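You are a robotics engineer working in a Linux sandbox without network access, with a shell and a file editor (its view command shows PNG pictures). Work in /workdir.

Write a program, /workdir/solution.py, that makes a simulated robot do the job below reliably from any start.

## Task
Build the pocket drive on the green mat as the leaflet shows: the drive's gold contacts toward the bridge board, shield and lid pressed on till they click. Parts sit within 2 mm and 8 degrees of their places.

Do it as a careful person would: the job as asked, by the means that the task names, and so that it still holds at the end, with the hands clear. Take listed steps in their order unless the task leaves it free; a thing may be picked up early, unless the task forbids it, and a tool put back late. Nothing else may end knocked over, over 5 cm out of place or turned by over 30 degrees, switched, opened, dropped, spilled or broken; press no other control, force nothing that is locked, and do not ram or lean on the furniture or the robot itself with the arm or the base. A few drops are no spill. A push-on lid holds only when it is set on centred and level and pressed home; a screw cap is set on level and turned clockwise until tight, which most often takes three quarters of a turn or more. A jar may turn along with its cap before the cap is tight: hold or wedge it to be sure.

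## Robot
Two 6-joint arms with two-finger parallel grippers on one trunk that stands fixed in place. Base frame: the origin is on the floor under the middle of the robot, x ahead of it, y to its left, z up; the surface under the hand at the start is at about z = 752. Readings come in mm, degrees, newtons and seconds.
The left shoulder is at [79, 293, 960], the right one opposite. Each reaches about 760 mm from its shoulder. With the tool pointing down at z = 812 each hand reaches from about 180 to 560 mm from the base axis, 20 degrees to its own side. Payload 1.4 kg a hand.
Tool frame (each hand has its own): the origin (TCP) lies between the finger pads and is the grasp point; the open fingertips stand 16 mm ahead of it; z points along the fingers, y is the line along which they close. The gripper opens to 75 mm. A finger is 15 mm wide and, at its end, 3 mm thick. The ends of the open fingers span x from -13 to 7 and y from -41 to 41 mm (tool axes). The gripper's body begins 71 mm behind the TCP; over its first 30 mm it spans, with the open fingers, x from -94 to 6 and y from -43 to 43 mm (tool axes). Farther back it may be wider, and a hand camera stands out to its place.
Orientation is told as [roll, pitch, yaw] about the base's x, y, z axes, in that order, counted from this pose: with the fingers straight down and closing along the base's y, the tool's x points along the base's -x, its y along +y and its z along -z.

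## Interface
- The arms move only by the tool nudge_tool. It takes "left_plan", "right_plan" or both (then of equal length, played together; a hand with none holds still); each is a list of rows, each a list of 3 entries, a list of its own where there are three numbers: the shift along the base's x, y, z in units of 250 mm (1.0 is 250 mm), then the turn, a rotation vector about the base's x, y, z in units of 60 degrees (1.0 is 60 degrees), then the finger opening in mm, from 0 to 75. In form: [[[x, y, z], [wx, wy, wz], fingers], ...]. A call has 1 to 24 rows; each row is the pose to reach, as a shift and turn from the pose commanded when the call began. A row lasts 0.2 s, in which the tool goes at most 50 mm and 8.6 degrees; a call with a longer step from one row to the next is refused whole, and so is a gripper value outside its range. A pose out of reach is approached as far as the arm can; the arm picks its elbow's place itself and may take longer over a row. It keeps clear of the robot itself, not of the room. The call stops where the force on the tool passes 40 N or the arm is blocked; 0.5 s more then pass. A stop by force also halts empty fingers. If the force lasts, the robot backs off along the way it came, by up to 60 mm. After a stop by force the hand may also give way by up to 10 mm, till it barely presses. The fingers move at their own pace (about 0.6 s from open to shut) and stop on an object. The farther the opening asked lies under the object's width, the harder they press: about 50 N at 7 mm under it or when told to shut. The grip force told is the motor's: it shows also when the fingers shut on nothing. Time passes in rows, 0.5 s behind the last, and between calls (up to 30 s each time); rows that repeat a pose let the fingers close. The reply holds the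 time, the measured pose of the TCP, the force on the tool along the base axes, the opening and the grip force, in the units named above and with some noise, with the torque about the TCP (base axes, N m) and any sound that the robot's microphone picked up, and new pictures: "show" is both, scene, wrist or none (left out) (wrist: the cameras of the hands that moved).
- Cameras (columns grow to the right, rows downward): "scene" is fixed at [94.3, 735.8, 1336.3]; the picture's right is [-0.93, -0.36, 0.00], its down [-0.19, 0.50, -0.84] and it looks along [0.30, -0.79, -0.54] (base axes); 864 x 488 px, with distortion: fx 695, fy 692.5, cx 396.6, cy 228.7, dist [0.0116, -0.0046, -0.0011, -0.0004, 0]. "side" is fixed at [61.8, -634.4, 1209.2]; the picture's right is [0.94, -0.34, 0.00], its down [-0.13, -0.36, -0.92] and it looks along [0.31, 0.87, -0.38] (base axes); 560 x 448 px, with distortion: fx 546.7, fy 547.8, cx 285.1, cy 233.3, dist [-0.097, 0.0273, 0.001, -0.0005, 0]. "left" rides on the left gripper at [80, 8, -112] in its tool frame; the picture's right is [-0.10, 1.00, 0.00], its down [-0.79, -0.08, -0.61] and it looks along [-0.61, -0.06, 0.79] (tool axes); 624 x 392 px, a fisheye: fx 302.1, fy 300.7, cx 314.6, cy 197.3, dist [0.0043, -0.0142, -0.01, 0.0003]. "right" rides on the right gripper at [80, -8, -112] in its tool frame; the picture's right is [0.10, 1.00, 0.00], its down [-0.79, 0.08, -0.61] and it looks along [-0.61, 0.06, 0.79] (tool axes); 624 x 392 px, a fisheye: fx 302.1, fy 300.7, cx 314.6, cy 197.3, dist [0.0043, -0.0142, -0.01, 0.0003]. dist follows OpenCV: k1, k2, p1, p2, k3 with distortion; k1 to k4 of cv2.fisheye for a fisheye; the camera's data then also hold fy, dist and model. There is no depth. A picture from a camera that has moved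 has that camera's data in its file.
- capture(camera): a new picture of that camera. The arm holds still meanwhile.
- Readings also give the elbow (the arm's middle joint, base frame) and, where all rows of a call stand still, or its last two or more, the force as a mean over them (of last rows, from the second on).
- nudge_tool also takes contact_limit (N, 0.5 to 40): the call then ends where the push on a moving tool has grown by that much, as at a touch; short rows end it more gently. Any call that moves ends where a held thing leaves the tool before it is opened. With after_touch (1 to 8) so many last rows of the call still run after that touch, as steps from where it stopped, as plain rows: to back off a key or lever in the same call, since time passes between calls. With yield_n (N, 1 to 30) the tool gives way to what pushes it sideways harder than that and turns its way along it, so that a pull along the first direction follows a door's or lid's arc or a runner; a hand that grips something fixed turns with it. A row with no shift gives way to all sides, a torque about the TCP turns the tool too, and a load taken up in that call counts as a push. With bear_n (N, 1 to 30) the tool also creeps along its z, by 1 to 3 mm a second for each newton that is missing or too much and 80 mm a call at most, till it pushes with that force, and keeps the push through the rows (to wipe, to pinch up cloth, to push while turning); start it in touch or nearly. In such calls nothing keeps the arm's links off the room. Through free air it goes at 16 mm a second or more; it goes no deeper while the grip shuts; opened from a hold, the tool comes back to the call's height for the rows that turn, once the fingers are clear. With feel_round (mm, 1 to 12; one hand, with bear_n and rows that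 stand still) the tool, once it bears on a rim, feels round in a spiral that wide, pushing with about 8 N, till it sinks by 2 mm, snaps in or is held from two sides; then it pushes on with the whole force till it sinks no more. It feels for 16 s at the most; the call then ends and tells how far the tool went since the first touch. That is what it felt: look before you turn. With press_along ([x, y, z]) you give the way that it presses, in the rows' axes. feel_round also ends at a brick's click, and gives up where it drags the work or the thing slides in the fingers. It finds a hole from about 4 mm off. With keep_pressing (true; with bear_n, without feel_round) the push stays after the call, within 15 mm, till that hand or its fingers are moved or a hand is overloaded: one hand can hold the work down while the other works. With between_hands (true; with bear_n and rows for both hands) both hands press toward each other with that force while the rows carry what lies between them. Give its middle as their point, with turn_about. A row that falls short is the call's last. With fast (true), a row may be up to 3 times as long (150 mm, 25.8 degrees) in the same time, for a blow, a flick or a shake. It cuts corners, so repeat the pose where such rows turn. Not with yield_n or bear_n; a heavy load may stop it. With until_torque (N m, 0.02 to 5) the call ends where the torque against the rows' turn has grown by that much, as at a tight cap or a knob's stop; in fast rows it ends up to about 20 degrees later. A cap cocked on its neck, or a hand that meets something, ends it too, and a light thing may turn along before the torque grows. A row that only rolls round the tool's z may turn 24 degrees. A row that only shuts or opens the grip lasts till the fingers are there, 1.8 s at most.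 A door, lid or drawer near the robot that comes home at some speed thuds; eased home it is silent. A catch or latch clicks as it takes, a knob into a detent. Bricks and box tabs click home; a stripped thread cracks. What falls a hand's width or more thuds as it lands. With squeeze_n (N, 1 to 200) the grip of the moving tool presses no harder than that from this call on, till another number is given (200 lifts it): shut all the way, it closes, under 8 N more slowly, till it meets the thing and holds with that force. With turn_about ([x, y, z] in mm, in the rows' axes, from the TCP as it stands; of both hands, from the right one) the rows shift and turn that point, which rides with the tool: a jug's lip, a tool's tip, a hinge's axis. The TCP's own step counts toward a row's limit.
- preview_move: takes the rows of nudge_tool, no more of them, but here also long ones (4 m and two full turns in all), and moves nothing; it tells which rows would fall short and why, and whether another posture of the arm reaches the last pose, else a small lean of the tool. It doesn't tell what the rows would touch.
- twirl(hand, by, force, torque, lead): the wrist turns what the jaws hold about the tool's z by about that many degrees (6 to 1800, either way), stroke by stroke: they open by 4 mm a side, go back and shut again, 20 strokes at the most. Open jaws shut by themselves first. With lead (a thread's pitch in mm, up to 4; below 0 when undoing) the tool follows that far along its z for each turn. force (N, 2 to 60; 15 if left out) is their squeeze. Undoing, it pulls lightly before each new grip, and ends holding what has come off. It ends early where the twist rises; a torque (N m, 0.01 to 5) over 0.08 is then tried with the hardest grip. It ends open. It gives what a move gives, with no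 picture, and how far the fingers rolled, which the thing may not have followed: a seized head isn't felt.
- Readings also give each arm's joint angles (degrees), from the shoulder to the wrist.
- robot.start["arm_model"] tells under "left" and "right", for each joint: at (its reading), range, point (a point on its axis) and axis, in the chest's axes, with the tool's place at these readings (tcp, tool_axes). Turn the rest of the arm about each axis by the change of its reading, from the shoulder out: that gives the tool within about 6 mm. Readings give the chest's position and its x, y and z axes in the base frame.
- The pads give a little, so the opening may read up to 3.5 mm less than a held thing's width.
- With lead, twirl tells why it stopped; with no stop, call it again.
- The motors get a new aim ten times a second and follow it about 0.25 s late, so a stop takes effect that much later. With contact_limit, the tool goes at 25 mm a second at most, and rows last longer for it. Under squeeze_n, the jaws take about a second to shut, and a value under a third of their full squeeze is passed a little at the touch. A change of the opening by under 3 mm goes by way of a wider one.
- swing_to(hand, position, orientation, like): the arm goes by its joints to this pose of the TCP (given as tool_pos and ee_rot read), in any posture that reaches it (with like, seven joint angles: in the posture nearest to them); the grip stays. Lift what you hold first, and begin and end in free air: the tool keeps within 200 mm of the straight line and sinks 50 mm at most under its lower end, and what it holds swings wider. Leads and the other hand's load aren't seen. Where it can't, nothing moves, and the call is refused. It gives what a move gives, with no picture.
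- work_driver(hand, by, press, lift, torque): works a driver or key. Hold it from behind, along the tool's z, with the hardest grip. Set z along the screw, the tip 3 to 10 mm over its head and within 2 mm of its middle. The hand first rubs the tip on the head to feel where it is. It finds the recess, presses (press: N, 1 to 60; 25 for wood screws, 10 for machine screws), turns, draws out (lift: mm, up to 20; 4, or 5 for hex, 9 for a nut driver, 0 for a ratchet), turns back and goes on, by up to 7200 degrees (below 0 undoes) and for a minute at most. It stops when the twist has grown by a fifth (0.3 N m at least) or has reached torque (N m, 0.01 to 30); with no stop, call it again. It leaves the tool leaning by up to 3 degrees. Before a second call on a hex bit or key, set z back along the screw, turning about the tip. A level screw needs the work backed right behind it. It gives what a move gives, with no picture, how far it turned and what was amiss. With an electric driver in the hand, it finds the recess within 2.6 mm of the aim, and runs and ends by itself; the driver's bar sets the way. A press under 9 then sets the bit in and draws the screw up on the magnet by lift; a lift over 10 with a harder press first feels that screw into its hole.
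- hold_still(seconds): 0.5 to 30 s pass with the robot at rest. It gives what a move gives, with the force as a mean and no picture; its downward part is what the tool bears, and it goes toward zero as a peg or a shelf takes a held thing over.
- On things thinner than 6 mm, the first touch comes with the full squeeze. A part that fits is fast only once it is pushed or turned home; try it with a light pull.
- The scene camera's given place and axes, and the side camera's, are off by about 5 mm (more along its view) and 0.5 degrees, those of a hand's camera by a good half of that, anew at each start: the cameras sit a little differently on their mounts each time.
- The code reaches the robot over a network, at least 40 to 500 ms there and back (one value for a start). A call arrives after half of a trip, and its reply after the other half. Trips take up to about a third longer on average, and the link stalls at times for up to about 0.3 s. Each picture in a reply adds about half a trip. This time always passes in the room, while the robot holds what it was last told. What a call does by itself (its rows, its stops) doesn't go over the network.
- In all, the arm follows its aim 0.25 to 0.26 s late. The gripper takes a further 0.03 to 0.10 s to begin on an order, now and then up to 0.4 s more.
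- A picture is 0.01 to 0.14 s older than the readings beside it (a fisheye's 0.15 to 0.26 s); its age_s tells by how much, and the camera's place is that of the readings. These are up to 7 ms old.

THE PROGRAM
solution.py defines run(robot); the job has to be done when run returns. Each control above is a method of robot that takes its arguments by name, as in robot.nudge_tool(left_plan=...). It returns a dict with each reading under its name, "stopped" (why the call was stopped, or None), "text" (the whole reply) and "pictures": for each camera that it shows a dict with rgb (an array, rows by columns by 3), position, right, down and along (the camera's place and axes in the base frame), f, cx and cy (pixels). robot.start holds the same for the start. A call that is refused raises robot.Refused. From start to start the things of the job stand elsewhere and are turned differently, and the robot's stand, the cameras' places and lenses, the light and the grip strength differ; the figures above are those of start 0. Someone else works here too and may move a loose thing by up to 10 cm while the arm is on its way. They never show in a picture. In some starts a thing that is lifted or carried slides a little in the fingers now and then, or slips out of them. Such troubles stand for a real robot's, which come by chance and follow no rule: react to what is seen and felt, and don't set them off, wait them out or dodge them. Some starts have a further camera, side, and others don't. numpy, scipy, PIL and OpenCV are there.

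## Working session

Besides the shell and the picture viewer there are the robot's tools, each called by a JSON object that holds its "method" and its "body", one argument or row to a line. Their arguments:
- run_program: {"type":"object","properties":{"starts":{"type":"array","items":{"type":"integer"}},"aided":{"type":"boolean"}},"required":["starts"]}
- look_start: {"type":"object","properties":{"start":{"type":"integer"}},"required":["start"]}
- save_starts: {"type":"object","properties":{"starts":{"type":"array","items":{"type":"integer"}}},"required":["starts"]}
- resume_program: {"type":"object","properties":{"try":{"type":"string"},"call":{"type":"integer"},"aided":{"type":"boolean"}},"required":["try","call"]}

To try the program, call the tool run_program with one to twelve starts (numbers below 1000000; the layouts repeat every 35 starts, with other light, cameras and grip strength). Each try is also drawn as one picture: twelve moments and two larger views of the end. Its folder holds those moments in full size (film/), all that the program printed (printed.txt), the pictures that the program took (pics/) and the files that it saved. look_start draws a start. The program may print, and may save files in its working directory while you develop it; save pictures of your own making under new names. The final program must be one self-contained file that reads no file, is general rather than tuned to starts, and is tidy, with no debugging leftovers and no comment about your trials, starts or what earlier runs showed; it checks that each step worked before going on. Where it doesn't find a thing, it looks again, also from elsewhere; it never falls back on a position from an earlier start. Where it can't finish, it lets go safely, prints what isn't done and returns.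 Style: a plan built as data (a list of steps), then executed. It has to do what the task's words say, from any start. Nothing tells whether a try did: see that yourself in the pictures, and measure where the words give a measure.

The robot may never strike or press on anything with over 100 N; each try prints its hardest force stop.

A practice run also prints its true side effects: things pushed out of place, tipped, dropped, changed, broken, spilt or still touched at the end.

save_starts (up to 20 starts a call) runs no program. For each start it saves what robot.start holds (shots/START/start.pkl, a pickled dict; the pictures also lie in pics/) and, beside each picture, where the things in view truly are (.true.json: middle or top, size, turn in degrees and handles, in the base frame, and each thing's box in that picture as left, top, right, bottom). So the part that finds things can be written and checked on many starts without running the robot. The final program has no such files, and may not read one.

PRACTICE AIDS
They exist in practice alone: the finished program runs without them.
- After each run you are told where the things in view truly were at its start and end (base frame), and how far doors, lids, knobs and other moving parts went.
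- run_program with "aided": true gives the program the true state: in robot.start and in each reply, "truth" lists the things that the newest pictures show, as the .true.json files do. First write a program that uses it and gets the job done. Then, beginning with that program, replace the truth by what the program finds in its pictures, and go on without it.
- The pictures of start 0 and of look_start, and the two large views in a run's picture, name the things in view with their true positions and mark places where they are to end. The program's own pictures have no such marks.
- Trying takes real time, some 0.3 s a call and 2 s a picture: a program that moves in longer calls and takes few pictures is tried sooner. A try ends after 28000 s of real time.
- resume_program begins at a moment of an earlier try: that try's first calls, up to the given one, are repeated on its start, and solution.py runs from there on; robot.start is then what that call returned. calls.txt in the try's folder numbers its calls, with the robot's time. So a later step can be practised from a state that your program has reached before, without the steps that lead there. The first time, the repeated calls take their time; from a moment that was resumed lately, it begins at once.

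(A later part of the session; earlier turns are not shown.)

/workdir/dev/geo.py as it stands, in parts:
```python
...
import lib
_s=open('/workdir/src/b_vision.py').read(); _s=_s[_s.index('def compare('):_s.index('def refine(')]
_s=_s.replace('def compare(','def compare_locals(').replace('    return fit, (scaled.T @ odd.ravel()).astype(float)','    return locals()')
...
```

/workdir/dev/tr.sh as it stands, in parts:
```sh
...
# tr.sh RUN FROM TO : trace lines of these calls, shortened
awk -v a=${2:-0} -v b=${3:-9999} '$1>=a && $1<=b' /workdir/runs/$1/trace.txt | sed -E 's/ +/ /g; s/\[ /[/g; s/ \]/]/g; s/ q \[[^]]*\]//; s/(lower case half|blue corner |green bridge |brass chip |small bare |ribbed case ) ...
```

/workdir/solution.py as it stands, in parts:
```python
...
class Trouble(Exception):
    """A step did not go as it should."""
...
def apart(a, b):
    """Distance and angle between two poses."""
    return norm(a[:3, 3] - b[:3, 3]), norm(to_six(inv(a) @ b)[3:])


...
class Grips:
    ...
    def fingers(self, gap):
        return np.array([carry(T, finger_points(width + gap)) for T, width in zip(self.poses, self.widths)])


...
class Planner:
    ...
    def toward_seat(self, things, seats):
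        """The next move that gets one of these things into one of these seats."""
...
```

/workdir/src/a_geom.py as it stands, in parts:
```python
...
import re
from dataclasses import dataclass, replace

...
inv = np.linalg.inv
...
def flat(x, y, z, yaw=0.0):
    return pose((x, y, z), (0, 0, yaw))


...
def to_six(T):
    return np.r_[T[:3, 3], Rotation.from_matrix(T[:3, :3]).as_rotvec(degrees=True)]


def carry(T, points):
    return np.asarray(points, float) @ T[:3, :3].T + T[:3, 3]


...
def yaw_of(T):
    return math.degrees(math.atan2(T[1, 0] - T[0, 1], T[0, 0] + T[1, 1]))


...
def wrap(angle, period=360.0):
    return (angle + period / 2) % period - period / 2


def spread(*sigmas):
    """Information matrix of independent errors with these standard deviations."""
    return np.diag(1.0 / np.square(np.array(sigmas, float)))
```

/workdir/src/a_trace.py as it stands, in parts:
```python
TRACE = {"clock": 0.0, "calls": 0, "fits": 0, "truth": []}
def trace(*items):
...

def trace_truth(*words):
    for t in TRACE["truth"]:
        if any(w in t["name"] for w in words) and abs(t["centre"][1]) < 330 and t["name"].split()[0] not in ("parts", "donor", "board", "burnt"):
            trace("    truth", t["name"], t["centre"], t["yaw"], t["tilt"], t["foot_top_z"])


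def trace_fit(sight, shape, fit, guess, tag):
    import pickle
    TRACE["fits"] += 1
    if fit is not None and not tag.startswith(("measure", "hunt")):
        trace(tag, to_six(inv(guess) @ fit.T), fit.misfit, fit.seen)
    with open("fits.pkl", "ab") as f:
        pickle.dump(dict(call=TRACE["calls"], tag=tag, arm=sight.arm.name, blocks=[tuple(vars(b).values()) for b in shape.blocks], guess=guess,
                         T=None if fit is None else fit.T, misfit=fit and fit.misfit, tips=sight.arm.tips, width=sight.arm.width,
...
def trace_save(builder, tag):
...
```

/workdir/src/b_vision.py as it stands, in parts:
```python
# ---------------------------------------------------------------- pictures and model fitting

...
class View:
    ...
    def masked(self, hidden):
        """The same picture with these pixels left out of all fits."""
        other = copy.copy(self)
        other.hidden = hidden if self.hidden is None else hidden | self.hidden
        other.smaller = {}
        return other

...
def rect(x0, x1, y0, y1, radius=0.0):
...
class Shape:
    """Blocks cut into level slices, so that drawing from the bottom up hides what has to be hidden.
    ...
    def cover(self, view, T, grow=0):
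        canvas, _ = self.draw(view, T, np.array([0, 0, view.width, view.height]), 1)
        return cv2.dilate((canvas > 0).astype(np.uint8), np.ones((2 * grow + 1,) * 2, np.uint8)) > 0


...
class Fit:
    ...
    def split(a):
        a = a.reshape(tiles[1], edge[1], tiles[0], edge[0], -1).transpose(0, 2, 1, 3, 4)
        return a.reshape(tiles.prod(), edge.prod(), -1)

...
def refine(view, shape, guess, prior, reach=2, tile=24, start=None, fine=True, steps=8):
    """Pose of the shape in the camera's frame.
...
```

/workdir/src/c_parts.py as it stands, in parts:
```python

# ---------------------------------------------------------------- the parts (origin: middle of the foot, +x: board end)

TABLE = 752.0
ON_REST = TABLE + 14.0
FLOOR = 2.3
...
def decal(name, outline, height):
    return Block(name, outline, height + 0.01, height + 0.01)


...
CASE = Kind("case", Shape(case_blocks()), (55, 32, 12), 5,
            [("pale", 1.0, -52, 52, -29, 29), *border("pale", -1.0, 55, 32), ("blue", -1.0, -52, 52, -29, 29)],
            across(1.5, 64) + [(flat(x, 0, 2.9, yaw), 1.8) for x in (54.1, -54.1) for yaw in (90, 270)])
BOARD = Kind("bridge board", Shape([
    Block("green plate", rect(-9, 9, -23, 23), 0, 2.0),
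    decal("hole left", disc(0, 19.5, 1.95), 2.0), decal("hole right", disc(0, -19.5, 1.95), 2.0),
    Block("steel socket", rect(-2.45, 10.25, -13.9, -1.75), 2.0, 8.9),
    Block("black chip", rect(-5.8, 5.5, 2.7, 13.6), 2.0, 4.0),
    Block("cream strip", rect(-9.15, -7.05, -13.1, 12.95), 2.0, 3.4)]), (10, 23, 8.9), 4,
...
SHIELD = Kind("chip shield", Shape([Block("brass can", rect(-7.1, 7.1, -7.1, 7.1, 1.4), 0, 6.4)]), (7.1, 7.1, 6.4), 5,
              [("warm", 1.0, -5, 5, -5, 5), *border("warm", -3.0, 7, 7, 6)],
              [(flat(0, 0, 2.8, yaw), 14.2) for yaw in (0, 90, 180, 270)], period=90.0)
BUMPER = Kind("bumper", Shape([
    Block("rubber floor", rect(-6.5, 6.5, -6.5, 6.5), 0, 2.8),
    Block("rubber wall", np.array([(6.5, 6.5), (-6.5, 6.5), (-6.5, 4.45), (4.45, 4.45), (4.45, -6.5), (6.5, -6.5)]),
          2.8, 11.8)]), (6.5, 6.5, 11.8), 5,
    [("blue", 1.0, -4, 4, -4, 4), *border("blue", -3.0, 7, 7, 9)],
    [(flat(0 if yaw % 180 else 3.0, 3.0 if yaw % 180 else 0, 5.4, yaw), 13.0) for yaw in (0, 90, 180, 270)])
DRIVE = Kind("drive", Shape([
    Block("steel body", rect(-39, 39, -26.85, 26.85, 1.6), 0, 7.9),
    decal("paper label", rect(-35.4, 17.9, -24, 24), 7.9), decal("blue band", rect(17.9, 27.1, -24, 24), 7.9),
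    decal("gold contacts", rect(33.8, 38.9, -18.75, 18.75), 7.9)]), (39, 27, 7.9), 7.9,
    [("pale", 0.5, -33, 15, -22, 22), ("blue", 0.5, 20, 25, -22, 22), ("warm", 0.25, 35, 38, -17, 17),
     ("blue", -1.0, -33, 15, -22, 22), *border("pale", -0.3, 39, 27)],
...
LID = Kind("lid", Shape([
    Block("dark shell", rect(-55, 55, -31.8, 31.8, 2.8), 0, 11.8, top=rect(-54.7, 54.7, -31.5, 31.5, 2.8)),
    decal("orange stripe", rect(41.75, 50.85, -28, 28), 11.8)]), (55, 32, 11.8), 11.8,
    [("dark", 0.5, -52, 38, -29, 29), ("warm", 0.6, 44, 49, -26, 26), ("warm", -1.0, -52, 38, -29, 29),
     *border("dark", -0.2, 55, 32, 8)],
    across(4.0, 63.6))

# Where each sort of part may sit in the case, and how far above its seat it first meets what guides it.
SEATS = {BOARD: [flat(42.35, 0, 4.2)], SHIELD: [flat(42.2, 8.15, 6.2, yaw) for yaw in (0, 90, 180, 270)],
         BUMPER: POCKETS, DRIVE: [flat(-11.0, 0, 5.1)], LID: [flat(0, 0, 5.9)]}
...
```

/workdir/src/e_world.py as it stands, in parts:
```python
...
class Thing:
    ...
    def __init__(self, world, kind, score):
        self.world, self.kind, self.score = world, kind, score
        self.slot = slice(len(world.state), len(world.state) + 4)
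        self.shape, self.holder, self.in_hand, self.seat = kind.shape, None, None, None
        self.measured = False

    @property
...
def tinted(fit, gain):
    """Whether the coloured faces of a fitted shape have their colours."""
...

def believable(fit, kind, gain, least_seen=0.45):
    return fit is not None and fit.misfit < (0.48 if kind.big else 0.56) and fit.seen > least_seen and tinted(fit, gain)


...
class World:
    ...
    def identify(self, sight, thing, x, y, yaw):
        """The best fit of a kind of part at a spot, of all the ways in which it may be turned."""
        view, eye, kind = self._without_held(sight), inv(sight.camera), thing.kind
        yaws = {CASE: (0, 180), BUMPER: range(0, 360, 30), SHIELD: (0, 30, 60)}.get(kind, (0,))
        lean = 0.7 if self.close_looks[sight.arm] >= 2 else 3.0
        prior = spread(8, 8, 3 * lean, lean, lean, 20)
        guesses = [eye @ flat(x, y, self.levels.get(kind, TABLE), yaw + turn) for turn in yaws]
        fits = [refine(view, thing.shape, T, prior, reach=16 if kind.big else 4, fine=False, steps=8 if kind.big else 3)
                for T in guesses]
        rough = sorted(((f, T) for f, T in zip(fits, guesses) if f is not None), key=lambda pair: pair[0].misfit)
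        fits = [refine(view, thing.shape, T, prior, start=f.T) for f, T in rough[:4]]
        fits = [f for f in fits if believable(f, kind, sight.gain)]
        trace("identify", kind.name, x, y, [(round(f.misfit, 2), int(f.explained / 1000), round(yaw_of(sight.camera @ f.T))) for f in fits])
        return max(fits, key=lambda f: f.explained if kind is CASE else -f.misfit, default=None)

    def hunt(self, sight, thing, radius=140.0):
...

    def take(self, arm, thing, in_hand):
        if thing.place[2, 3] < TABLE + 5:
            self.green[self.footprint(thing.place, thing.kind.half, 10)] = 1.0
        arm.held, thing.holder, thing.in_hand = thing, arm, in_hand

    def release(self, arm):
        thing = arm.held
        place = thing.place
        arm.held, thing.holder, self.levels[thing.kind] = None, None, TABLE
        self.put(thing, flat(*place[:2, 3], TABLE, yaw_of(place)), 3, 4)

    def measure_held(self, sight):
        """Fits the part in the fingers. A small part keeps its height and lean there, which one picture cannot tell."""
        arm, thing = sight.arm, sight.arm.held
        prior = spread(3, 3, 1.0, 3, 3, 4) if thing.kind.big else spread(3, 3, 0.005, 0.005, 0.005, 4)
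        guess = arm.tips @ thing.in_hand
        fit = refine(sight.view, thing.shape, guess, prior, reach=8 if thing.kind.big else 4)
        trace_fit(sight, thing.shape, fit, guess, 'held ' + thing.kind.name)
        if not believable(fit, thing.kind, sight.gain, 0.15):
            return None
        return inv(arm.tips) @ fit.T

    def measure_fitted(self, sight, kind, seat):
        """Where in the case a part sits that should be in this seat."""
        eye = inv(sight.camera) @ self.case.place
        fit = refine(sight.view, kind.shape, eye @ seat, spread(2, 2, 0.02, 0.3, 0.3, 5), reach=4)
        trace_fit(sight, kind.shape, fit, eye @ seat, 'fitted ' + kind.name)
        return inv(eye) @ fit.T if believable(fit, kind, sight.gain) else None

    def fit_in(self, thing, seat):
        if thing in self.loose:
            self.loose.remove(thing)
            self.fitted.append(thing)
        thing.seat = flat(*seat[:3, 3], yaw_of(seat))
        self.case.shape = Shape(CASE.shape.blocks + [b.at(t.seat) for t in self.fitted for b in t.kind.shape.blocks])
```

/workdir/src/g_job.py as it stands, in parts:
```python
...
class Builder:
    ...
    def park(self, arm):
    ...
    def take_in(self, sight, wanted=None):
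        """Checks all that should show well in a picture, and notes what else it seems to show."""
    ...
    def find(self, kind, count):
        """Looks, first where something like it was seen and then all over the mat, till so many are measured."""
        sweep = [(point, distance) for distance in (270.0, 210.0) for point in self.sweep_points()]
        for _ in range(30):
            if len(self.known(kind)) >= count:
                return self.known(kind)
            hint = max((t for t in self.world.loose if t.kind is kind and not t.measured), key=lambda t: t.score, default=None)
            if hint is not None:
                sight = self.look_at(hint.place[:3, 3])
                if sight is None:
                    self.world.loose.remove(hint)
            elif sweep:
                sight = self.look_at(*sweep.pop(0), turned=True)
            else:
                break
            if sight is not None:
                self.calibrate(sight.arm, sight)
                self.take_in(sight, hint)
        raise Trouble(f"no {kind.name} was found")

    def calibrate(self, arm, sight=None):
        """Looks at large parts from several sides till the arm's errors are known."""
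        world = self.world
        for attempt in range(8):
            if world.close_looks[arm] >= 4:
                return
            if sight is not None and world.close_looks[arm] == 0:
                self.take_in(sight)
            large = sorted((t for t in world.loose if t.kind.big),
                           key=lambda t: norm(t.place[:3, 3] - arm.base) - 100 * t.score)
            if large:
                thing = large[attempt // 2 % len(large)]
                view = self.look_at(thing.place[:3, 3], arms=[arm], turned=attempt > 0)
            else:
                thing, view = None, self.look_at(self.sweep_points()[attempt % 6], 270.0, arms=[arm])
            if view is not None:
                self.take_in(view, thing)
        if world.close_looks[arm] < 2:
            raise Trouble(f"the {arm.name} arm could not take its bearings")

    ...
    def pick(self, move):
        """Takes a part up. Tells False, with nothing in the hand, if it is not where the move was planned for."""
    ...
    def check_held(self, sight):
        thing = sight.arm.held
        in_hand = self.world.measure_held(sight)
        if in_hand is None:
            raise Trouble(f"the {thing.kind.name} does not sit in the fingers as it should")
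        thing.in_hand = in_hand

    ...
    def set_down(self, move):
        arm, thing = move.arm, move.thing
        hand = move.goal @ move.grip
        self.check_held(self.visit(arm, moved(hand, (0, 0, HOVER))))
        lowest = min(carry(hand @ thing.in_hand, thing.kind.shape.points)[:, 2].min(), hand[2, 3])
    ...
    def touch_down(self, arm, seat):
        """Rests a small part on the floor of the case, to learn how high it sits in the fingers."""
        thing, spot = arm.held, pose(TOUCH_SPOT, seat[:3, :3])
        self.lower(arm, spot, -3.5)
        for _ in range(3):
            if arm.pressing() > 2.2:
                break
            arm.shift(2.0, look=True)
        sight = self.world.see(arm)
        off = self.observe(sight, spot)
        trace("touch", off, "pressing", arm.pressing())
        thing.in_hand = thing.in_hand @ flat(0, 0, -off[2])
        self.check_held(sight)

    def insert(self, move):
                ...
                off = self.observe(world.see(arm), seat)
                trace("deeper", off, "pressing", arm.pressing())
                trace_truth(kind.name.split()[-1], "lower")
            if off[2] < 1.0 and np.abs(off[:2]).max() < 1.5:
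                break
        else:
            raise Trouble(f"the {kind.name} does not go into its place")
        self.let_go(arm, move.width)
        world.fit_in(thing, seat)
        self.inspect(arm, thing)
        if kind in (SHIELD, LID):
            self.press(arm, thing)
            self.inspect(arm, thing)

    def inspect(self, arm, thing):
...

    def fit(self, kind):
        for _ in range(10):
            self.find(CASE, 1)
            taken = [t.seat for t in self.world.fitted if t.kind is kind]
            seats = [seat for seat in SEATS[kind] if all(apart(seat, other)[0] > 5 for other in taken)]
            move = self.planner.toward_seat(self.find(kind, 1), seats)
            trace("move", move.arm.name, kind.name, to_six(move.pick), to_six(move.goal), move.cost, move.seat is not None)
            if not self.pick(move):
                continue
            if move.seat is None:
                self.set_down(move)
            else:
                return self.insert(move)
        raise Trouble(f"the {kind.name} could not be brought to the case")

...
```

View /workdir/view/s1.png

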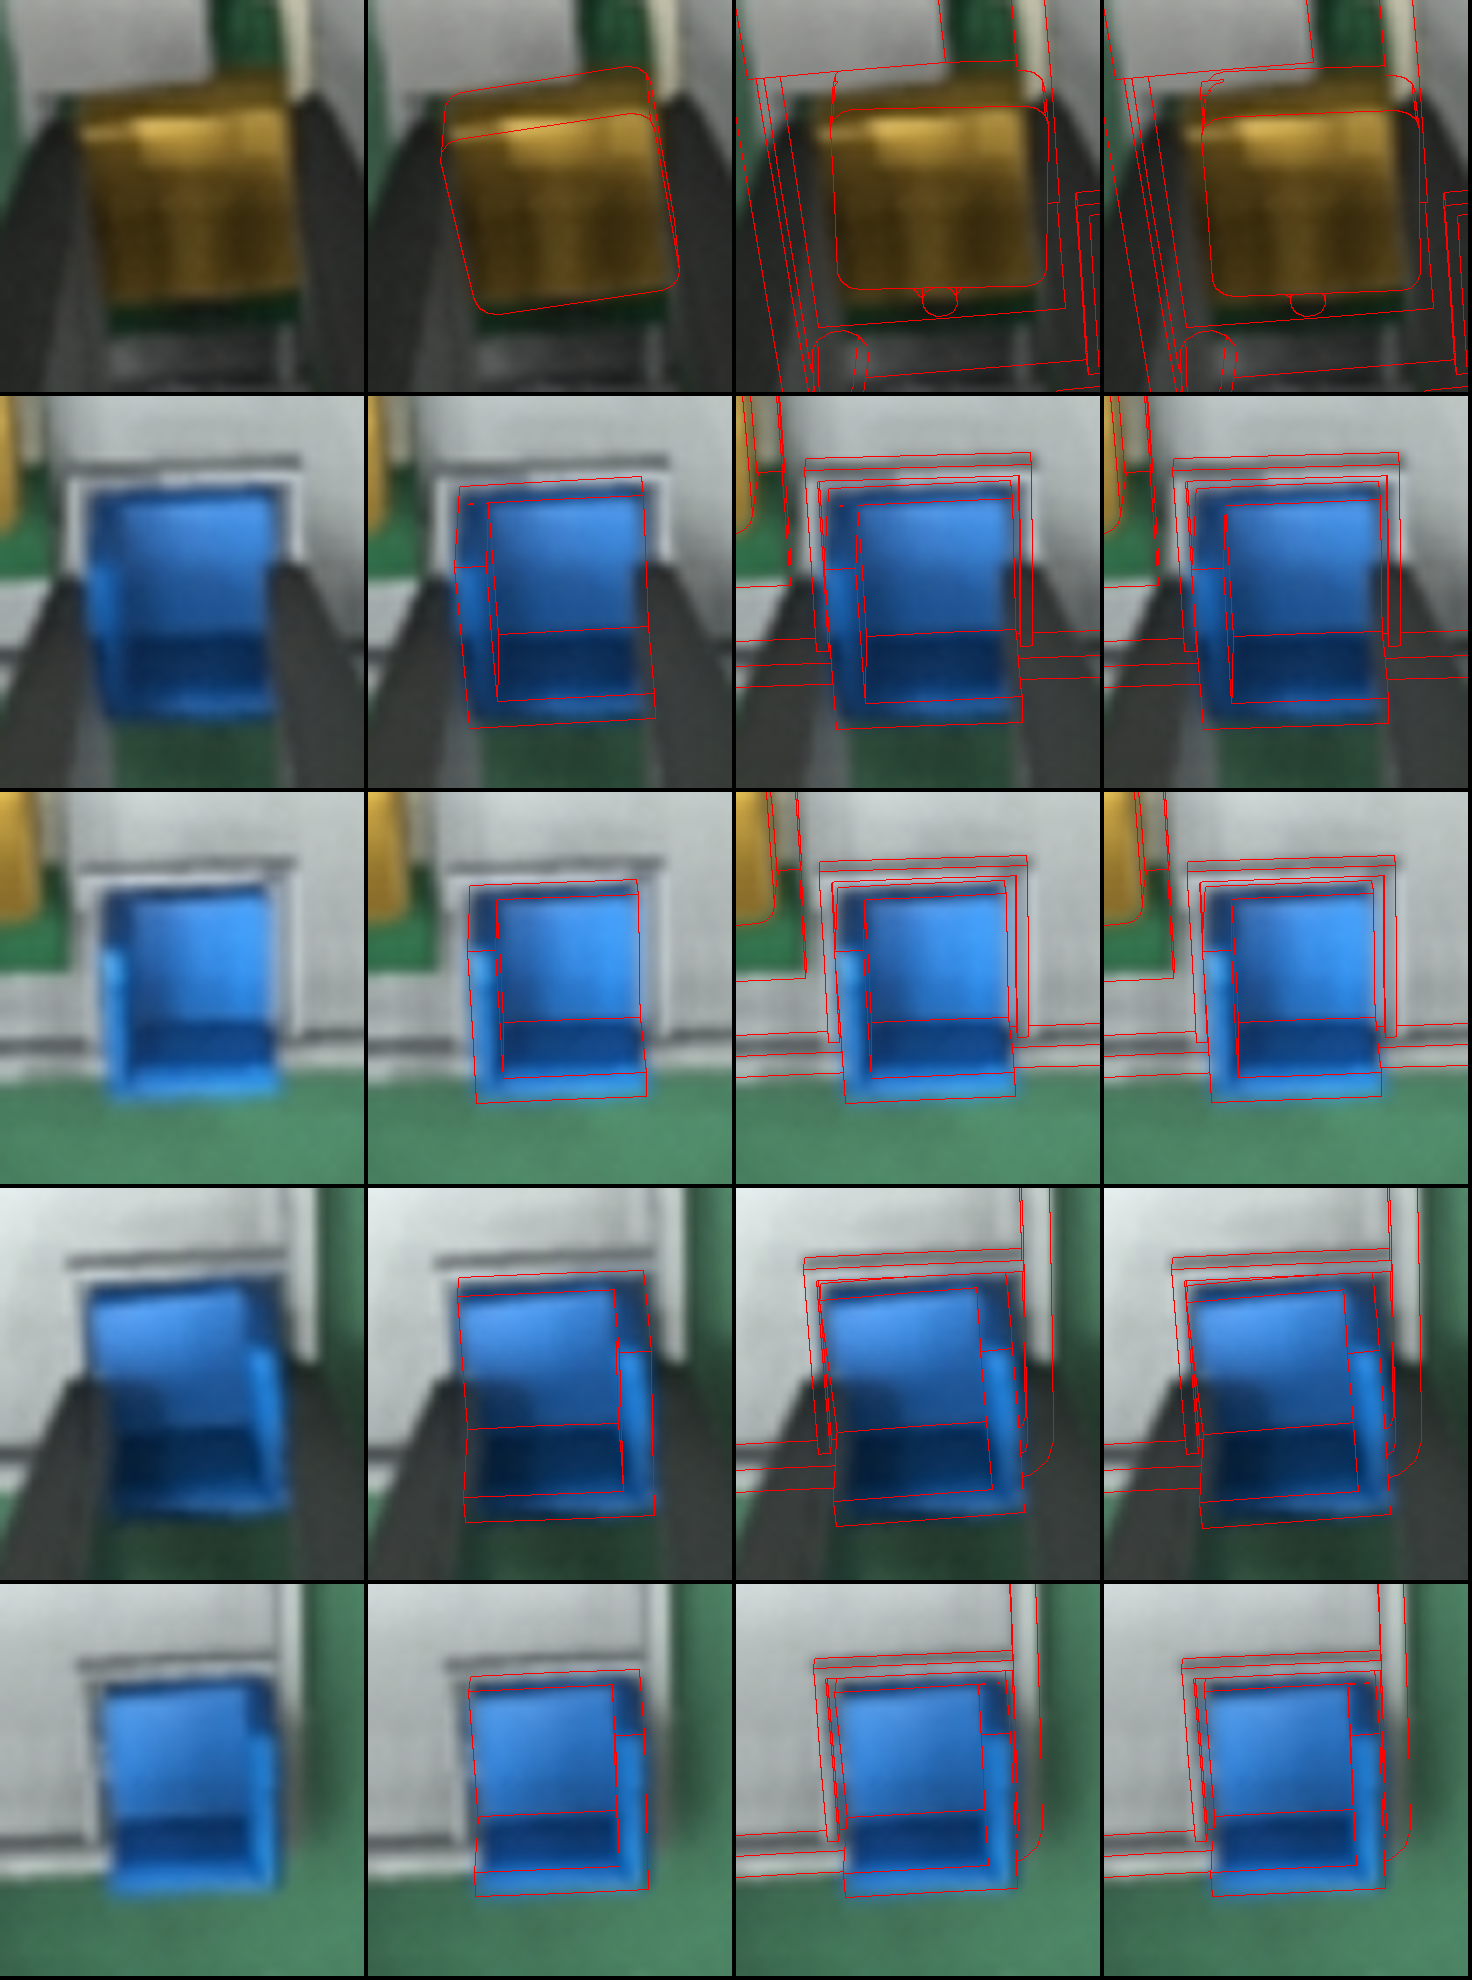

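```bash
cd /workdir && python - <<'EOF'
import re
old=open('/workdir/runs/014_start0/solution.py').read()
i=old.index("# ---------------------------------------------------------------- pictures and model fitting"); j=old.index("\n\n# ---------------------------------------------------------------- the parts")
open('/workdir/src/b_vision.py','w').write(old[i:j])
p='/workdir/src/a_geom.py'; s=open(p).read()
s=s.replace("import dataclass, replace","import dataclass")
open(p,'w').write(s)

p='/workdir/src/c_parts.py'; s=open(p).read()
s=s.replace("3.0 if yaw % 180 else 0, 5.4, yaw)","3.0 if yaw % 180 else 0, 6.4, yaw)")
s=s.replace("""# Where each sort of part may sit""","""INSIDE = Shape([decal("floor", rect(-50, 50, -27, 27), FLOOR)])

# Where each sort of part may sit""")
open(p,'w').write(s)

p='/workdir/src/e_world.py'; s=open(p).read()
s=s.replace('''def believable(fit, kind, gain, least_seen=0.45):
    return fit is not None and fit.misfit < (0.48 if kind.big else 0.56) and fit.seen > least_seen and tinted(fit, gain)
''','''def believable(fit, kind, gain, least_seen=0.45, clutter=0.0):
    return (fit is not None and fit.misfit < (0.48 if kind.big else 0.56) + clutter and fit.seen > least_seen
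            and tinted(fit, gain))


def board_end(view, shape, T):
    """The case's pose the right way round, judged by what is inside it; None if that does not show."""
    view, fittings = view.masked(~INSIDE.cover(view, T)), Shape(shape.blocks[2:])
    poses = [T, T @ flat(0, 0, 0, 180)]
    fits = [refine(view, fittings, T, spread(0.7, 0.7, 0.7, 0.3, 0.3, 0.5), reach=2, steps=3) for T in poses]
    misfits = [1.0 if fit is None else min(fit.misfit, 1.0) for fit in fits]
    trace("board end", misfits)
    return poses[np.argmin(misfits)] if min(misfits) < max(misfits) - 0.15 else None
''')
s=s.replace('''        return max(fits, key=lambda f: f.explained if kind is CASE else -f.misfit, default=None)
''','''        fit = min(fits, key=lambda f: f.misfit, default=None)
        if kind is CASE and fit is not None:
            T = board_end(view, thing.shape, fit.T)
            return None if T is None else refine(view, thing.shape, T, prior)
        return fit
''')
s=s.replace('''    def take(self, arm, thing, in_hand):''','''    def take(self, arm, thing, in_hand):
        thing.gripped = in_hand''')
s=s.replace("self.shape, self.holder, self.in_hand, self.seat = kind.shape, None, None, None","self.shape, self.holder, self.gripped, self.in_hand, self.seat = kind.shape, None, None, None, None")
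s=s.replace("        self.measured = False\n","        self.measured, self.clicked = False, False\n")
i=s.index("    def measure_held(self"); j=s.index("    def fit_in(self")
s=s[:i]+'''    def measure_held(self, sight):
        """Fits the part in the fingers. A small part keeps its height and lean there, which one picture cannot tell."""
        arm, thing = sight.arm, sight.arm.held
        prior = spread(3, 0.5, 1.0, 1.0, 3, 1.5) if thing.kind.big else spread(3, 0.3, 0.005, 0.005, 0.005, 0.7)
        axes = np.kron(np.eye(2), flat(0, 0, 0, yaw_of(thing.gripped))[:3, :3])
        fit = refine(sight.view, thing.shape, arm.tips @ thing.gripped, axes.T @ prior @ axes, start=arm.tips @ thing.in_hand,
                     reach=8 if thing.kind.big else 4)
        trace_fit(sight, thing.shape, fit, arm.tips @ thing.gripped, 'held ' + thing.kind.name)
        return inv(arm.tips) @ fit.T if believable(fit, thing.kind, sight.gain, 0.15, 0.08) else None

    def measure_fitted(self, sight, kind, seat):
        """Where in the case a part sits that should be in this seat."""
        eye = inv(sight.camera) @ self.case.place
        fit = refine(sight.view, kind.shape, eye @ seat, spread(2, 2, 0.02, 0.3, 0.3, 5), reach=4)
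        trace_fit(sight, kind.shape, fit, eye @ seat, 'fitted ' + kind.name)
        return inv(eye) @ fit.T if believable(fit, kind, sight.gain, clutter=0.2) else None

'''+s[j:]
open(p,'w').write(s)

p='/workdir/src/g_job.py'; s=open(p).read()
s=s.replace('''            if sight is not None:
                self.calibrate(sight.arm, sight)
                self.take_in(sight, hint)
''','''            if sight is not None:
                self.take_in(sight, hint)
                self.calibrate(sight.arm)
''')
s=s.replace("def calibrate(self, arm, sight=None):","def calibrate(self, arm):")
s=s.replace('''            if sight is not None and world.close_looks[arm] == 0:
                self.take_in(sight)
''','')
s=s.replace('''        thing = sight.arm.held
        self.check_held(sight)
        if thing.kind is LID:''','''        thing = sight.arm.held
        if thing.kind.big:
            self.check_held(sight)
        if thing.kind is LID:''')
s=s.replace('''        thing.in_hand = thing.in_hand @ flat(0, 0, -off[2])
''','''        thing.in_hand = thing.gripped = thing.gripped @ flat(0, 0, -off[2])
''')
s=s.replace('''        world.fit_in(thing, seat)
        self.inspect(arm, thing)
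''','''        world.fit_in(thing, seat)
        self.inspect(arm, thing)
''')
i=s.index("    def fit(self, kind):")
s=s[:i]+'''    def fit(self, kind, count=1):
        for _ in range(10):
            taken = [t.seat for t in self.world.fitted if t.kind is kind]
            if len(taken) >= count:
                return
            self.find(CASE, 1)
            seats = [seat for seat in SEATS[kind] if all(apart(seat, other)[0] > 5 for other in taken)]
            move = self.planner.toward_seat(self.find(kind, 1), seats)
            trace("move", move.arm.name, kind.name, to_six(move.pick), to_six(move.goal), move.cost, move.seat is not None)
            if not self.pick(move):
                continue
            if move.seat is None:
                self.set_down(move)
            else:
                self.insert(move)
        raise Trouble(f"the {kind.name} could not be brought to the case")

    def finish(self):
        for arm in self.world.arms:
            self.park(arm)

    def recover(self):
        """After a trouble: frees the hands and lifts them clear."""
        for arm in self.world.arms:
            if arm.held is not None and arm.width < 1.5:
                thing = arm.held
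                self.world.release(arm)
                thing.measured, thing.score = False, 1.9
                trace_truth(thing.kind.name.split()[-1])
            if arm.held is not None:
                raise Trouble("held")


PLAN = [("find the parts", Builder.survey),
        ("put the case within reach", Builder.place_case),
        ("bridge board onto its pins", Builder.fit, BOARD),
        ("shield over the chip", Builder.fit, SHIELD),
        *[(f"bumper {count} into its pocket", Builder.fit, BUMPER, count) for count in (1, 2, 3, 4)],
        ("drive between the bumpers", Builder.fit, DRIVE),
        ("lid on", Builder.fit, LID),
        ("hands clear", Builder.finish)]


def run(robot):
    builder = Builder(robot)
    for name, action, *arguments in PLAN:
        trace("=====", name); trace_save(builder, name)
        for attempt in range(3):
            try:
                if attempt:
                    builder.recover()
                action(builder, *arguments)
                break
            except Trouble as trouble:
                trace("TROUBLE", trouble)
                print(f"{name}: {trouble}"[:100])
        else:
            return
'''
open(p,'w').write(s)
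p='/workdir/src/a_trace.py'; s=open(p).read()
s=s.replace('''def trace_truth(*words):
    for t in TRACE["truth"]:
        if any(w in t["name"] for w in words) and abs(t["centre"][1]) < 330 and t["name"].split()[0] not in ("parts", "donor", "board", "burnt"):
            trace("    truth", t["name"], t["centre"], t["yaw"], t["tilt"], t["foot_top_z"])
''','''def trace_truth(*words):
    case = next((t for t in TRACE["truth"] if t["name"] == "lower case half"), None)
    out = []
    for t in TRACE["truth"]:
        if any(w in t["name"] for w in words) and abs(t["centre"][1]) < 330 and t["name"].split()[0] not in ("parts", "donor", "board", "burnt"):
            text = f"{t['centre'][0]:.0f},{t['centre'][1]:.0f} y{t['yaw']:.0f}"
            if case and t is not case and math.dist(t["centre"][:2], case["centre"][:2]) < 62:
                xy = carry(inv(flat(*case["centre"], case["yaw"])), t["centre"])
                text = f"in {xy[0]:.1f},{xy[1]:.1f} y{wrap(t['yaw'] - case['yaw']):.0f}"
            out.append(f"{t['name'].split()[-1]} {text} t{t['tilt']} z{t['foot_top_z'][0] - 752:.0f}")
    if out:
        trace("    truth", " | ".join(out))
''')
open(p,'w').write(s)
EOF
./build.sh
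```

```text
1851 solution.py
```

{"method": "run_program", "body": {
  "starts": [2,31,1,3],
  "aided": true
}}

```text
start 2: the program ran to its end; ended at 261 s after 90 calls; force stops 0; side effects: pd bumper is still touched; picture: runs/015_start2/film.png
truly, at the start (base frame, mm): lower case half middle [325.0, -59.0, 758.0], turned -136.0 degrees; blue corner bumper middle [313.0, 45.0, 758.0], turned -105.0 degrees; blue corner bumper middle [447.0, -88.0, 758.0], turned -163.0 degrees; blue corner bumper middle [510.0, -70.0, 758.0], turned 24.0 degrees; blue corner bumper middle [228.0, 50.0, 758.0], turned 174.0 degrees; green bridge board middle [331.0, 169.0, 770.0], turned -79.0 degrees; small bare drive middle [400.0, 183.0, 770.0], turned -79.0 degrees; brass chip shield middle [282.0, 160.0, 769.0], turned -79.0 degrees; ribbed case lid middle [462.0, 23.0, 758.0], turned -101.0 degrees; parts board middle [350.0, 173.0, 761.0], turned -79.0 degrees; donor board middle [265.0, -285.0, 770.0], turned -90.0 degrees; board rest middle [265.0, -285.0, 759.0], turned -90.0 degrees; head stack middle [275.0, 373.0, 773.0], turned -90.0 degrees; burnt board middle [450.0, -280.0, 756.0], turned -90.0 degrees; parts board middle [275.0, 420.0, 764.0], turned -90.0 degrees; blue magnet yoke middle [275.0, 436.0, 769.0], turned -90.0 degrees
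truly, at the end (base frame, mm): lower case half middle [325.0, -59.0, 758.0], turned -136.0 degrees; blue corner bumper middle [323.0, -92.0, 761.0], turned -137.0 degrees; blue corner bumper middle [447.0, -88.0, 758.0], turned -163.0 degrees; blue corner bumper middle [374.0, -43.0, 761.0], turned -47.0 degrees; blue corner bumper middle [291.0, -58.0, 764.0], turned 135.0 degrees; green bridge board middle [294.0, -89.0, 761.0], turned -136.0 degrees; small bare drive middle [400.0, 183.0, 770.0], turned -79.0 degrees; brass chip shield middle [300.0, -94.0, 761.0], turned -136.0 degrees; ribbed case lid middle [462.0, 23.0, 758.0], turned -101.0 degrees; head stack middle [275.0, 373.0, 773.0], turned -90.0 degrees; blue magnet yoke middle [275.0, 436.0, 769.0], turned -90.0 degrees; parts board middle [275.0, 420.0, 764.0], turned -90.0 degrees; silver magnet yoke middle [275.0, 478.0, 771.0], turned -90.0 degrees; board rest middle [265.0, -285.0, 759.0], turned -90.0 degrees; donor board middle [265.0, -285.0, 770.0], turned -90.0 degrees; parts board middle [350.0, 173.0, 761.0], turned -79.0 degrees
bumper 2 into its pocket: the case is not where it was
bumper 3 into its pocket: the case is not where it was
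bumper 3 into its pocket: held
bumper 3 into its pocket: held

start 31: the program ran to its end; ended at 310 s after 103 calls; force stops 0; side effects: pd bumper is still touched; picture: runs/015_start31/film.png
truly, at the start (base frame, mm): lower case half middle [272.0, -28.0, 758.0], turned 74.0 degrees; blue corner bumper middle [313.0, 115.0, 758.0], turned -178.0 degrees; blue corner bumper middle [414.0, 32.0, 758.0], turned -96.0 degrees; blue corner bumper middle [262.0, 61.0, 758.0], turned -29.0 degrees; blue corner bumper middle [462.0, 20.0, 758.0], turned -113.0 degrees; green bridge board middle [427.0, 143.0, 770.0], turned -78.0 degrees; small bare drive middle [495.0, 158.0, 770.0], turned -78.0 degrees; brass chip shield middle [378.0, 133.0, 769.0], turned -78.0 degrees; ribbed case lid middle [445.0, -95.0, 758.0], turned -46.0 degrees; parts board middle [446.0, 148.0, 761.0], turned -78.0 degrees; head stack middle [325.0, 373.0, 773.0], turned -90.0 degrees; donor board middle [315.0, -285.0, 770.0], turned -90.0 degrees; board rest middle [315.0, -285.0, 759.0], turned -90.0 degrees; parts board middle [325.0, 420.0, 764.0], turned -90.0 degrees; blue magnet yoke middle [325.0, 436.0, 769.0], turned -90.0 degrees; silver magnet yoke middle [325.0, 478.0, 771.0], turned -90.0 degrees
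truly, at the end (base frame, mm): lower case half middle [326.0, -14.0, 758.0], turned -149.0 degrees; blue corner bumper middle [337.0, -7.0, 778.0], turned 120.0 degrees; blue corner bumper middle [317.0, -46.0, 761.0], turned -150.0 degrees; blue corner bumper middle [378.0, -11.0, 761.0], turned -58.0 degrees; blue corner bumper middle [354.0, 29.0, 761.0], turned 32.0 degrees; green bridge board middle [289.0, -36.0, 761.0], turned -150.0 degrees; small bare drive middle [495.0, 158.0, 770.0], turned -78.0 degrees; brass chip shield middle [294.0, -42.0, 761.0], turned -149.0 degrees; ribbed case lid middle [445.0, -95.0, 758.0], turned -46.0 degrees; brass thumb screw middle [290.0, -430.0, 773.0], turned -90.0 degrees; parts board middle [446.0, 148.0, 761.0], turned -78.0 degrees; screw rest middle [290.0, -430.0, 759.0], turned -90.0 degrees; donor board middle [315.0, -285.0, 770.0], turned -90.0 degrees; board rest middle [315.0, -285.0, 759.0], turned -90.0 degrees; burnt board middle [500.0, -280.0, 756.0], turned -90.0 degrees; scrap tray middle [340.0, -627.0, 763.0], turned -90.0 degrees
bumper 3 into its pocket: the case is not where it was
bumper 4 into its pocket: the case is not where it was
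bumper 4 into its pocket: held
bumper 4 into its pocket: held

start 1: the program ran to its end; ended at 326 s after 113 calls; force stops 0; side effects: pd bumper is still touched; pd bumper is still touched; pd bumper does not stay where it was left; picture: runs/015_start1/film.png
truly, at the start (base frame, mm): lower case half middle [321.0, -99.0, 758.0], turned 82.0 degrees; blue corner bumper middle [430.0, -102.0, 758.0], turned -117.0 degrees; blue corner bumper middle [422.0, -173.0, 758.0], turned 75.0 degrees; blue corner bumper middle [440.0, -260.0, 758.0], turned -41.0 degrees; blue corner bumper middle [506.0, -9.0, 758.0], turned -105.0 degrees; green bridge board middle [444.0, 96.0, 770.0], turned -93.0 degrees; small bare drive middle [514.0, 93.0, 770.0], turned -93.0 degrees; brass chip shield middle [394.0, 100.0, 769.0], turned -93.0 degrees; ribbed case lid middle [533.0, -113.0, 758.0], turned -129.0 degrees; donor board middle [365.0, -385.0, 770.0], turned -90.0 degrees; board rest middle [365.0, -385.0, 759.0], turned -90.0 degrees; head stack middle [375.0, 273.0, 773.0], turned -90.0 degrees; parts board middle [464.0, 96.0, 761.0], turned -93.0 degrees; burnt board middle [550.0, -380.0, 756.0], turned -90.0 degrees; brass thumb screw middle [340.0, -530.0, 773.0], turned -90.0 degrees; parts board middle [375.0, 320.0, 764.0], turned -90.0 degrees
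truly, at the end (base frame, mm): lower case half middle [362.0, -44.0, 758.0], turned -149.0 degrees; blue corner bumper middle [374.0, -41.0, 762.0], turned -150.0 degrees; blue corner bumper middle [413.0, -39.0, 762.0], turned -58.0 degrees; blue corner bumper middle [353.0, -76.0, 762.0], turned -150.0 degrees; blue corner bumper middle [376.0, -40.0, 770.0], turned 123.0 degrees; green bridge board middle [325.0, -66.0, 761.0], turned -149.0 degrees; small bare drive middle [514.0, 93.0, 770.0], turned -93.0 degrees; brass chip shield middle [330.0, -73.0, 761.0], turned -149.0 degrees; ribbed case lid middle [533.0, -113.0, 758.0], turned -129.0 degrees; parts board middle [464.0, 96.0, 761.0], turned -93.0 degrees; donor board middle [365.0, -385.0, 770.0], turned -90.0 degrees; board rest middle [365.0, -385.0, 759.0], turned -90.0 degrees; brass thumb screw middle [340.0, -530.0, 773.0], turned -90.0 degrees; screw rest middle [340.0, -530.0, 759.0], turned -90.0 degrees; head stack middle [375.0, 273.0, 773.0], turned -90.0 degrees; burnt board middle [550.0, -380.0, 756.0], turned -90.0 degrees
bumper 2 into its pocket: the right arm stopped: stopped in row 7 (right hand): the held thing left 
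bumper 3 into its pocket: the left arm stopped: out of reach
bumper 3 into its pocket: the bumper does not sit in the fingers as it should
bumper 3 into its pocket: held

start 3: the program ran to its end; ended at 409 s after 140 calls; force stops 0; side effects: pd drive is still touched; picture: runs/015_start3/film.png
truly, at the start (base frame, mm): lower case half middle [520.0, 31.0, 758.0], turned -24.0 degrees; blue corner bumper middle [468.0, -73.0, 758.0], turned -55.0 degrees; blue corner bumper middle [249.0, 120.0, 758.0], turned 42.0 degrees; blue corner bumper middle [287.0, 8.0, 758.0], turned -145.0 degrees; blue corner bumper middle [402.0, 21.0, 758.0], turned 122.0 degrees; green bridge board middle [380.0, 174.0, 770.0], turned -77.0 degrees; small bare drive middle [448.0, 190.0, 770.0], turned -77.0 degrees; brass chip shield middle [331.0, 164.0, 769.0], turned -77.0 degrees; ribbed case lid middle [304.0, -128.0, 758.0], turned 39.0 degrees; parts board middle [399.0, 179.0, 761.0], turned -77.0 degrees; donor board middle [315.0, -285.0, 770.0], turned -90.0 degrees; board rest middle [315.0, -285.0, 759.0], turned -90.0 degrees; head stack middle [325.0, 373.0, 773.0], turned -90.0 degrees; parts board middle [325.0, 420.0, 764.0], turned -90.0 degrees; blue magnet yoke middle [325.0, 436.0, 769.0], turned -90.0 degrees; burnt board middle [500.0, -280.0, 756.0], turned -90.0 degrees
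truly, at the end (base frame, mm): lower case half middle [388.0, -45.0, 758.0], turned -31.0 degrees; blue corner bumper middle [397.0, -77.0, 761.0], turned -123.0 degrees; blue corner bumper middle [360.0, -1.0, 761.0], turned 59.0 degrees; blue corner bumper middle [421.0, -38.0, 761.0], turned -31.0 degrees; blue corner bumper middle [337.0, -41.0, 761.0], turned 148.0 degrees; green bridge board middle [425.0, -67.0, 761.0], turned -31.0 degrees; small bare drive middle [379.0, -40.0, 776.0], turned -31.0 degrees; brass chip shield middle [428.0, -60.0, 761.0], turned 59.0 degrees; ribbed case lid middle [304.0, -128.0, 758.0], turned 39.0 degrees; brass thumb screw middle [290.0, -430.0, 773.0], turned -90.0 degrees; screw rest middle [290.0, -430.0, 759.0], turned -90.0 degrees; donor board middle [315.0, -285.0, 770.0], turned -90.0 degrees; parts board middle [399.0, 179.0, 761.0], turned -77.0 degrees; board rest middle [315.0, -285.0, 759.0], turned -90.0 degrees; burnt board middle [500.0, -280.0, 756.0], turned -90.0 degrees; scrap tray middle [340.0, -627.0, 763.0], turned -90.0 degrees
shield over the chip: the left arm stopped: stopped in row 10 (left hand): the held thing left the t
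drive between the bumpers: the case is not where it was
drive between the bumpers: held
drive between the bumpers: held
```

```bash
cd /workdir; grep -n -B3 -A2 "TROUBLE the case is not" runs/015_start{2,31,3}/trace.txt | sed -E 's/runs.015_//; s/trace.txt//; s/ +/ /g; s/ q \[[^]]*\]//' | cut -c1-150; grep -h "update case" runs/015_*/trace.txt | awk '{print $(NF-1)}' | sort | uniq -c | tr '\n' ' '
```

```text
start2/-210-80 . r 234.20 [363.1 -37.8 775.8 45.3] miss [ 0.5 -0.1 -1.2] F [-0.4 -0.3 -0.8] w 74.30 0.00 PIC 
start2/-211-80 not measured case (0.35 0.32 False)
start2/-212-80 identify case 330.24 -36.72 ()
start2/:213:80 TROUBLE the case is not where it was
start2/-214-80 ===== bumper 3 into its pocket
start2/-215-80 move right bumper [ 3. 0. 6.4 0. 0. 180. ] [278.01 -56.61 754.35 0. 0. 135.32] 3.62 True
--
start2/-234-89 held bumper [ 0.55 -0.21 -0. 0. 0. 0.24] 0.37 0.54
start2/-235-90 . r 260.90 [274.6 -55.6 761.3 -45.1] miss [-0.3 -0.1 0.4] F [ 0.4 -1.1 2.7] w 12.50 28.20 PIC 
start2/-236-90 not measured case (0.30 0.62 False)
start2/:237:90 TROUBLE the case is not where it was
start2/-238-90 TROUBLE held
start2/-239-90 TROUBLE held
--
start31/-255-97 . l 288.10 [363. 27.5 775. 30.6] miss [ 0.6 -0.8 -2.1] F [-0.2 0.5 -0.7] w 74.60 0.00 PIC 
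start31/-256-97 not measured case (0.30 0.42 False)
start31/-257-97 identify case 347.00 -5.93 ()
start31/:258:97 TROUBLE the case is not where it was
start31/-259-97 ===== bumper 4 into its pocket
start31/-260-97 move left bumper [ 0. 3. 7.17 6.28 -6.28 89.84] [300.14 -8.23 754.35 0. 0. 120.38] 1.43 True
--
start31/-272-103 held bumper [ 0.3 0.86 -0. 0. -0. 0.61] 0.26 0.66
start31/-273-103 update case [ 0.06 0.72 0.18 0.21 -1.52 -0.12] 46.80 0.33 0.72
start31/-274-103 not measured case (0.33 0.72 True)
start31/:275:103 TROUBLE the case is not where it was
start31/-276-103 TROUBLE held
start31/-277-103 TROUBLE held
--
start3/-365-140 . l 408.40 [371.2 -37.8 775. -31.3] miss [ 0.2 -0.4 3.6] F [ 0.5 0.4 -0.4] w 53.20 30.00 PIC 
start3/-366-140 held drive [-0.21 0.14 0.64 -0.1 0.32 -0.12] 0.30 0.89
start3/-367-140 not measured case (0.28 0.32 False)
start3/:368:140 TROUBLE the case is not where it was
start3/-369-140 TROUBLE held
start3/-370-140 TROUBLE held
      1 0.18       1 0.20       5 0.21       6 0.22       6 0.23      11 0.24       5 0.25      12 0.26       9 0.27      11 0.28      16 0.29      14 0.30       6 0.31       8 0.32       8 0.33       6 0.34       7 0.35       3 0.36       1 0.40 
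```

```bash
cd /workdir; grep -h -E "^[0-9]+ (=====|landed|result|touch|TROUBLE|deeper)" runs/015_start3/trace.txt | sed -E 's/ +/ /g' | cut -c1-110; grep -h -B7 -A3 "held thing left" runs/015_start{1,3}/trace.txt | grep -v TROUBLE| sed -E 's/ +/ /g; s/ q \[[^]]*\]//' | cut -c1-170
```

```text
0 ===== find the parts
17 ===== put the case within reach
29 ===== bridge board onto its pins
36 touch [ 0.77 0.34 -0.77 -0.36 0.02 0.32] pressing 2.54
38 landed bridge board 0 [-2.97 0.02 5.02 -0.35 0.36 0.22] pressing 4.58
39 landed bridge board 1 [ 0.14 -0.99 0.3 -0.26 0.22 -0.04] pressing 0.95
42 result bridge board [ 0.19 -0.54 -0. 0.03 0.12 -0.18]
42 ===== shield over the chip
48 TROUBLE the left arm stopped: stopped in row 10 (left hand): the held thing left the tool; the commanded po
63 touch [ 0.54 0.14 -4.57 0.22 0.38 0.03] pressing 2.24
65 landed chip shield 0 [-0.06 0.43 -0.37 0.23 0.25 0.02] pressing 1.41
68 result chip shield [ 0.11 0.43 -0. -0.06 0.03 1.43]
72 result chip shield [-0.12 0.08 -0. -0.04 0.02 0.08]
72 ===== bumper 1 into its pocket
80 touch [ 0.07 0.07 -1.3 0.27 -0.22 0.35] pressing 3.31
82 landed bumper 0 [ 0.24 0.41 -0.37 0.02 0.05 -0. ] pressing 1.50
85 result bumper [ 0.32 0.13 -0. 0.07 -0.07 -0.59]
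85 ===== bumper 2 into its pocket
93 touch [ 0.18 0.48 -0.77 -0.1 0.11 0. ] pressing 2.59
95 landed bumper 0 [-1.57 0.53 2.42 -0.13 0.07 -0.03] pressing 3.94
96 landed bumper 1 [-0.2 -1.63 2.32 -0.87 -0.19 -0.02] pressing 4.39
97 landed bumper 2 [-0.93 -0.94 2.39 -0.99 0.16 0.33] pressing 4.51
98 landed bumper 3 [-0.1 0.18 0.28 -0.52 -0.05 0.19] pressing 3.10
101 result bumper [ 0.03 0.24 -0. 0.05 -0.06 -0.41]
101 ===== bumper 3 into its pocket
111 touch [ 0.6 -1.39 -1.56 0.01 -0.05 0.21] pressing 2.99
113 landed bumper 0 [ 0.42 0.18 -0. 0.03 -0.08 -0.12] pressing 2.19
116 result bumper [ 0.25 0.19 -0. -0.12 -0.1 -0.44]
116 ===== bumper 4 into its pocket
127 touch [-0.1 -0.46 0.1 -0.4 0.05 -0.19] pressing 2.79
129 landed bumper 0 [-0.07 0.77 -0.5 0.27 -0.07 -0.09] pressing 1.84
132 result bumper [ 0.11 0.27 -0. 0.05 0.05 1.31]
132 ===== drive between the bumpers
140 TROUBLE the case is not where it was
140 TROUBLE held
140 TROUBLE held
83 . r 248.70 [ 430.9 -104.2 758.6 -26.7] miss [-0.2 -0.4 1.9] F [ 0. -0.2 1.6] w 12.10 23.30 
83 gripped [-0.15 0.22 0.32 0.04 0.11 0.12] 12.10
84 . r 249.90 [ 431.1 -104.1 768.5 -26.5] miss [-0. -0.3 -2.1] F [ 3.3 1.4 -0.9] w 12.00 28.80 PIC 
84 held bumper [-0.16 0.12 -0. 0. 0. -0.21] 0.37 0.68
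85 . r 253.10 [372.2 -43.9 775.9 -58.3] miss [ 0.1 -1.4 0.5] F [-1.1 -0.3 0.2] w 12.00 29.30 PIC 
85 held bumper [-0.18 0.18 -0. 0. 0. -0.29] 0.29 0.68
85 update case [-0.29 -0.88 0.57 -0.42 0.05 -0.02] 3.61 0.33 0.94
86 . r 256.50 [371.7 -42.4 766. -58.3] miss [-0.1 -0.6 9.6] F [0.7 0.2 3.3] w 0.00 0.30 PIC stopped in row 7 (right hand): the held thing left the tool; the commanded pos
86 truth bumper in -11.8,3.6 y0 t0 z2 | bumper in -46.3,22.0 y91 t12 z2 | bumper 440,-260 y-41 t0 z0 | bumper 506,-9 y-105 t0 z0
86 move right bumper [ 0. 3. 6.4 0. 0. 90. ] [ 352.58 -78.22 754.34 -0. -0. -148.59] 0.64 True
87 . r 262.00 [ 443.3 -260.2 780.2 49.7] miss [ 0. -0.5 -0.2] F [-0.9 0. 1.6] w 75.00 0.10 PIC 
--
43 truth shield 331,164 y-77 t0 z14
44 . l 163.50 [324.1 165.7 790.7 12.2] miss [-0.4 -0.8 0.8] F [-0.2 -0.2 0.9] w 26.90 0.00 
45 . l 165.20 [323.8 167.1 768.2 12.7] miss [0. 0.6 0.6] F [0. 0.3 0.9] w 26.90 0.00 
46 . l 166.60 [323.6 167. 768.1 12.6] miss [-0.2 0.5 0.5] F [-1.4 -0.1 0.8] w 13.60 30.90 
46 gripped [ 0.42 0.78 -0.72 0.13 0.06 0.01] 13.60
47 . l 167.90 [323.5 167.2 781. 12.6] miss [-0.3 0.8 -0.8] F [-0.2 0.2 -1.3] w 13.60 30.80 PIC 
47 held chip shield [-0.01 -0.05 -0. -0. -0. -0.01] 0.32 0.57
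48 . l 170.60 [374.8 -19.8 784.4 56.8] miss [ 4.5 18.4 12.8] F [ 2.6 -2.4 -1. ] w 0.10 0.00 PIC stopped in row 10 (left hand): the held thing left the tool; the commanded
48 truth shield 350,126 y-68 t0 z6
49 . l 173.30 [395.4 2.4 808.5 59.6] miss [ 1. -0.2 4. ] F [0.9 0.7 0.2] w 74.70 0.10 PIC 
49 update case [0.39 0.5 0.22 0.18 0.13 0.06] 1.01 0.24 0.98
```

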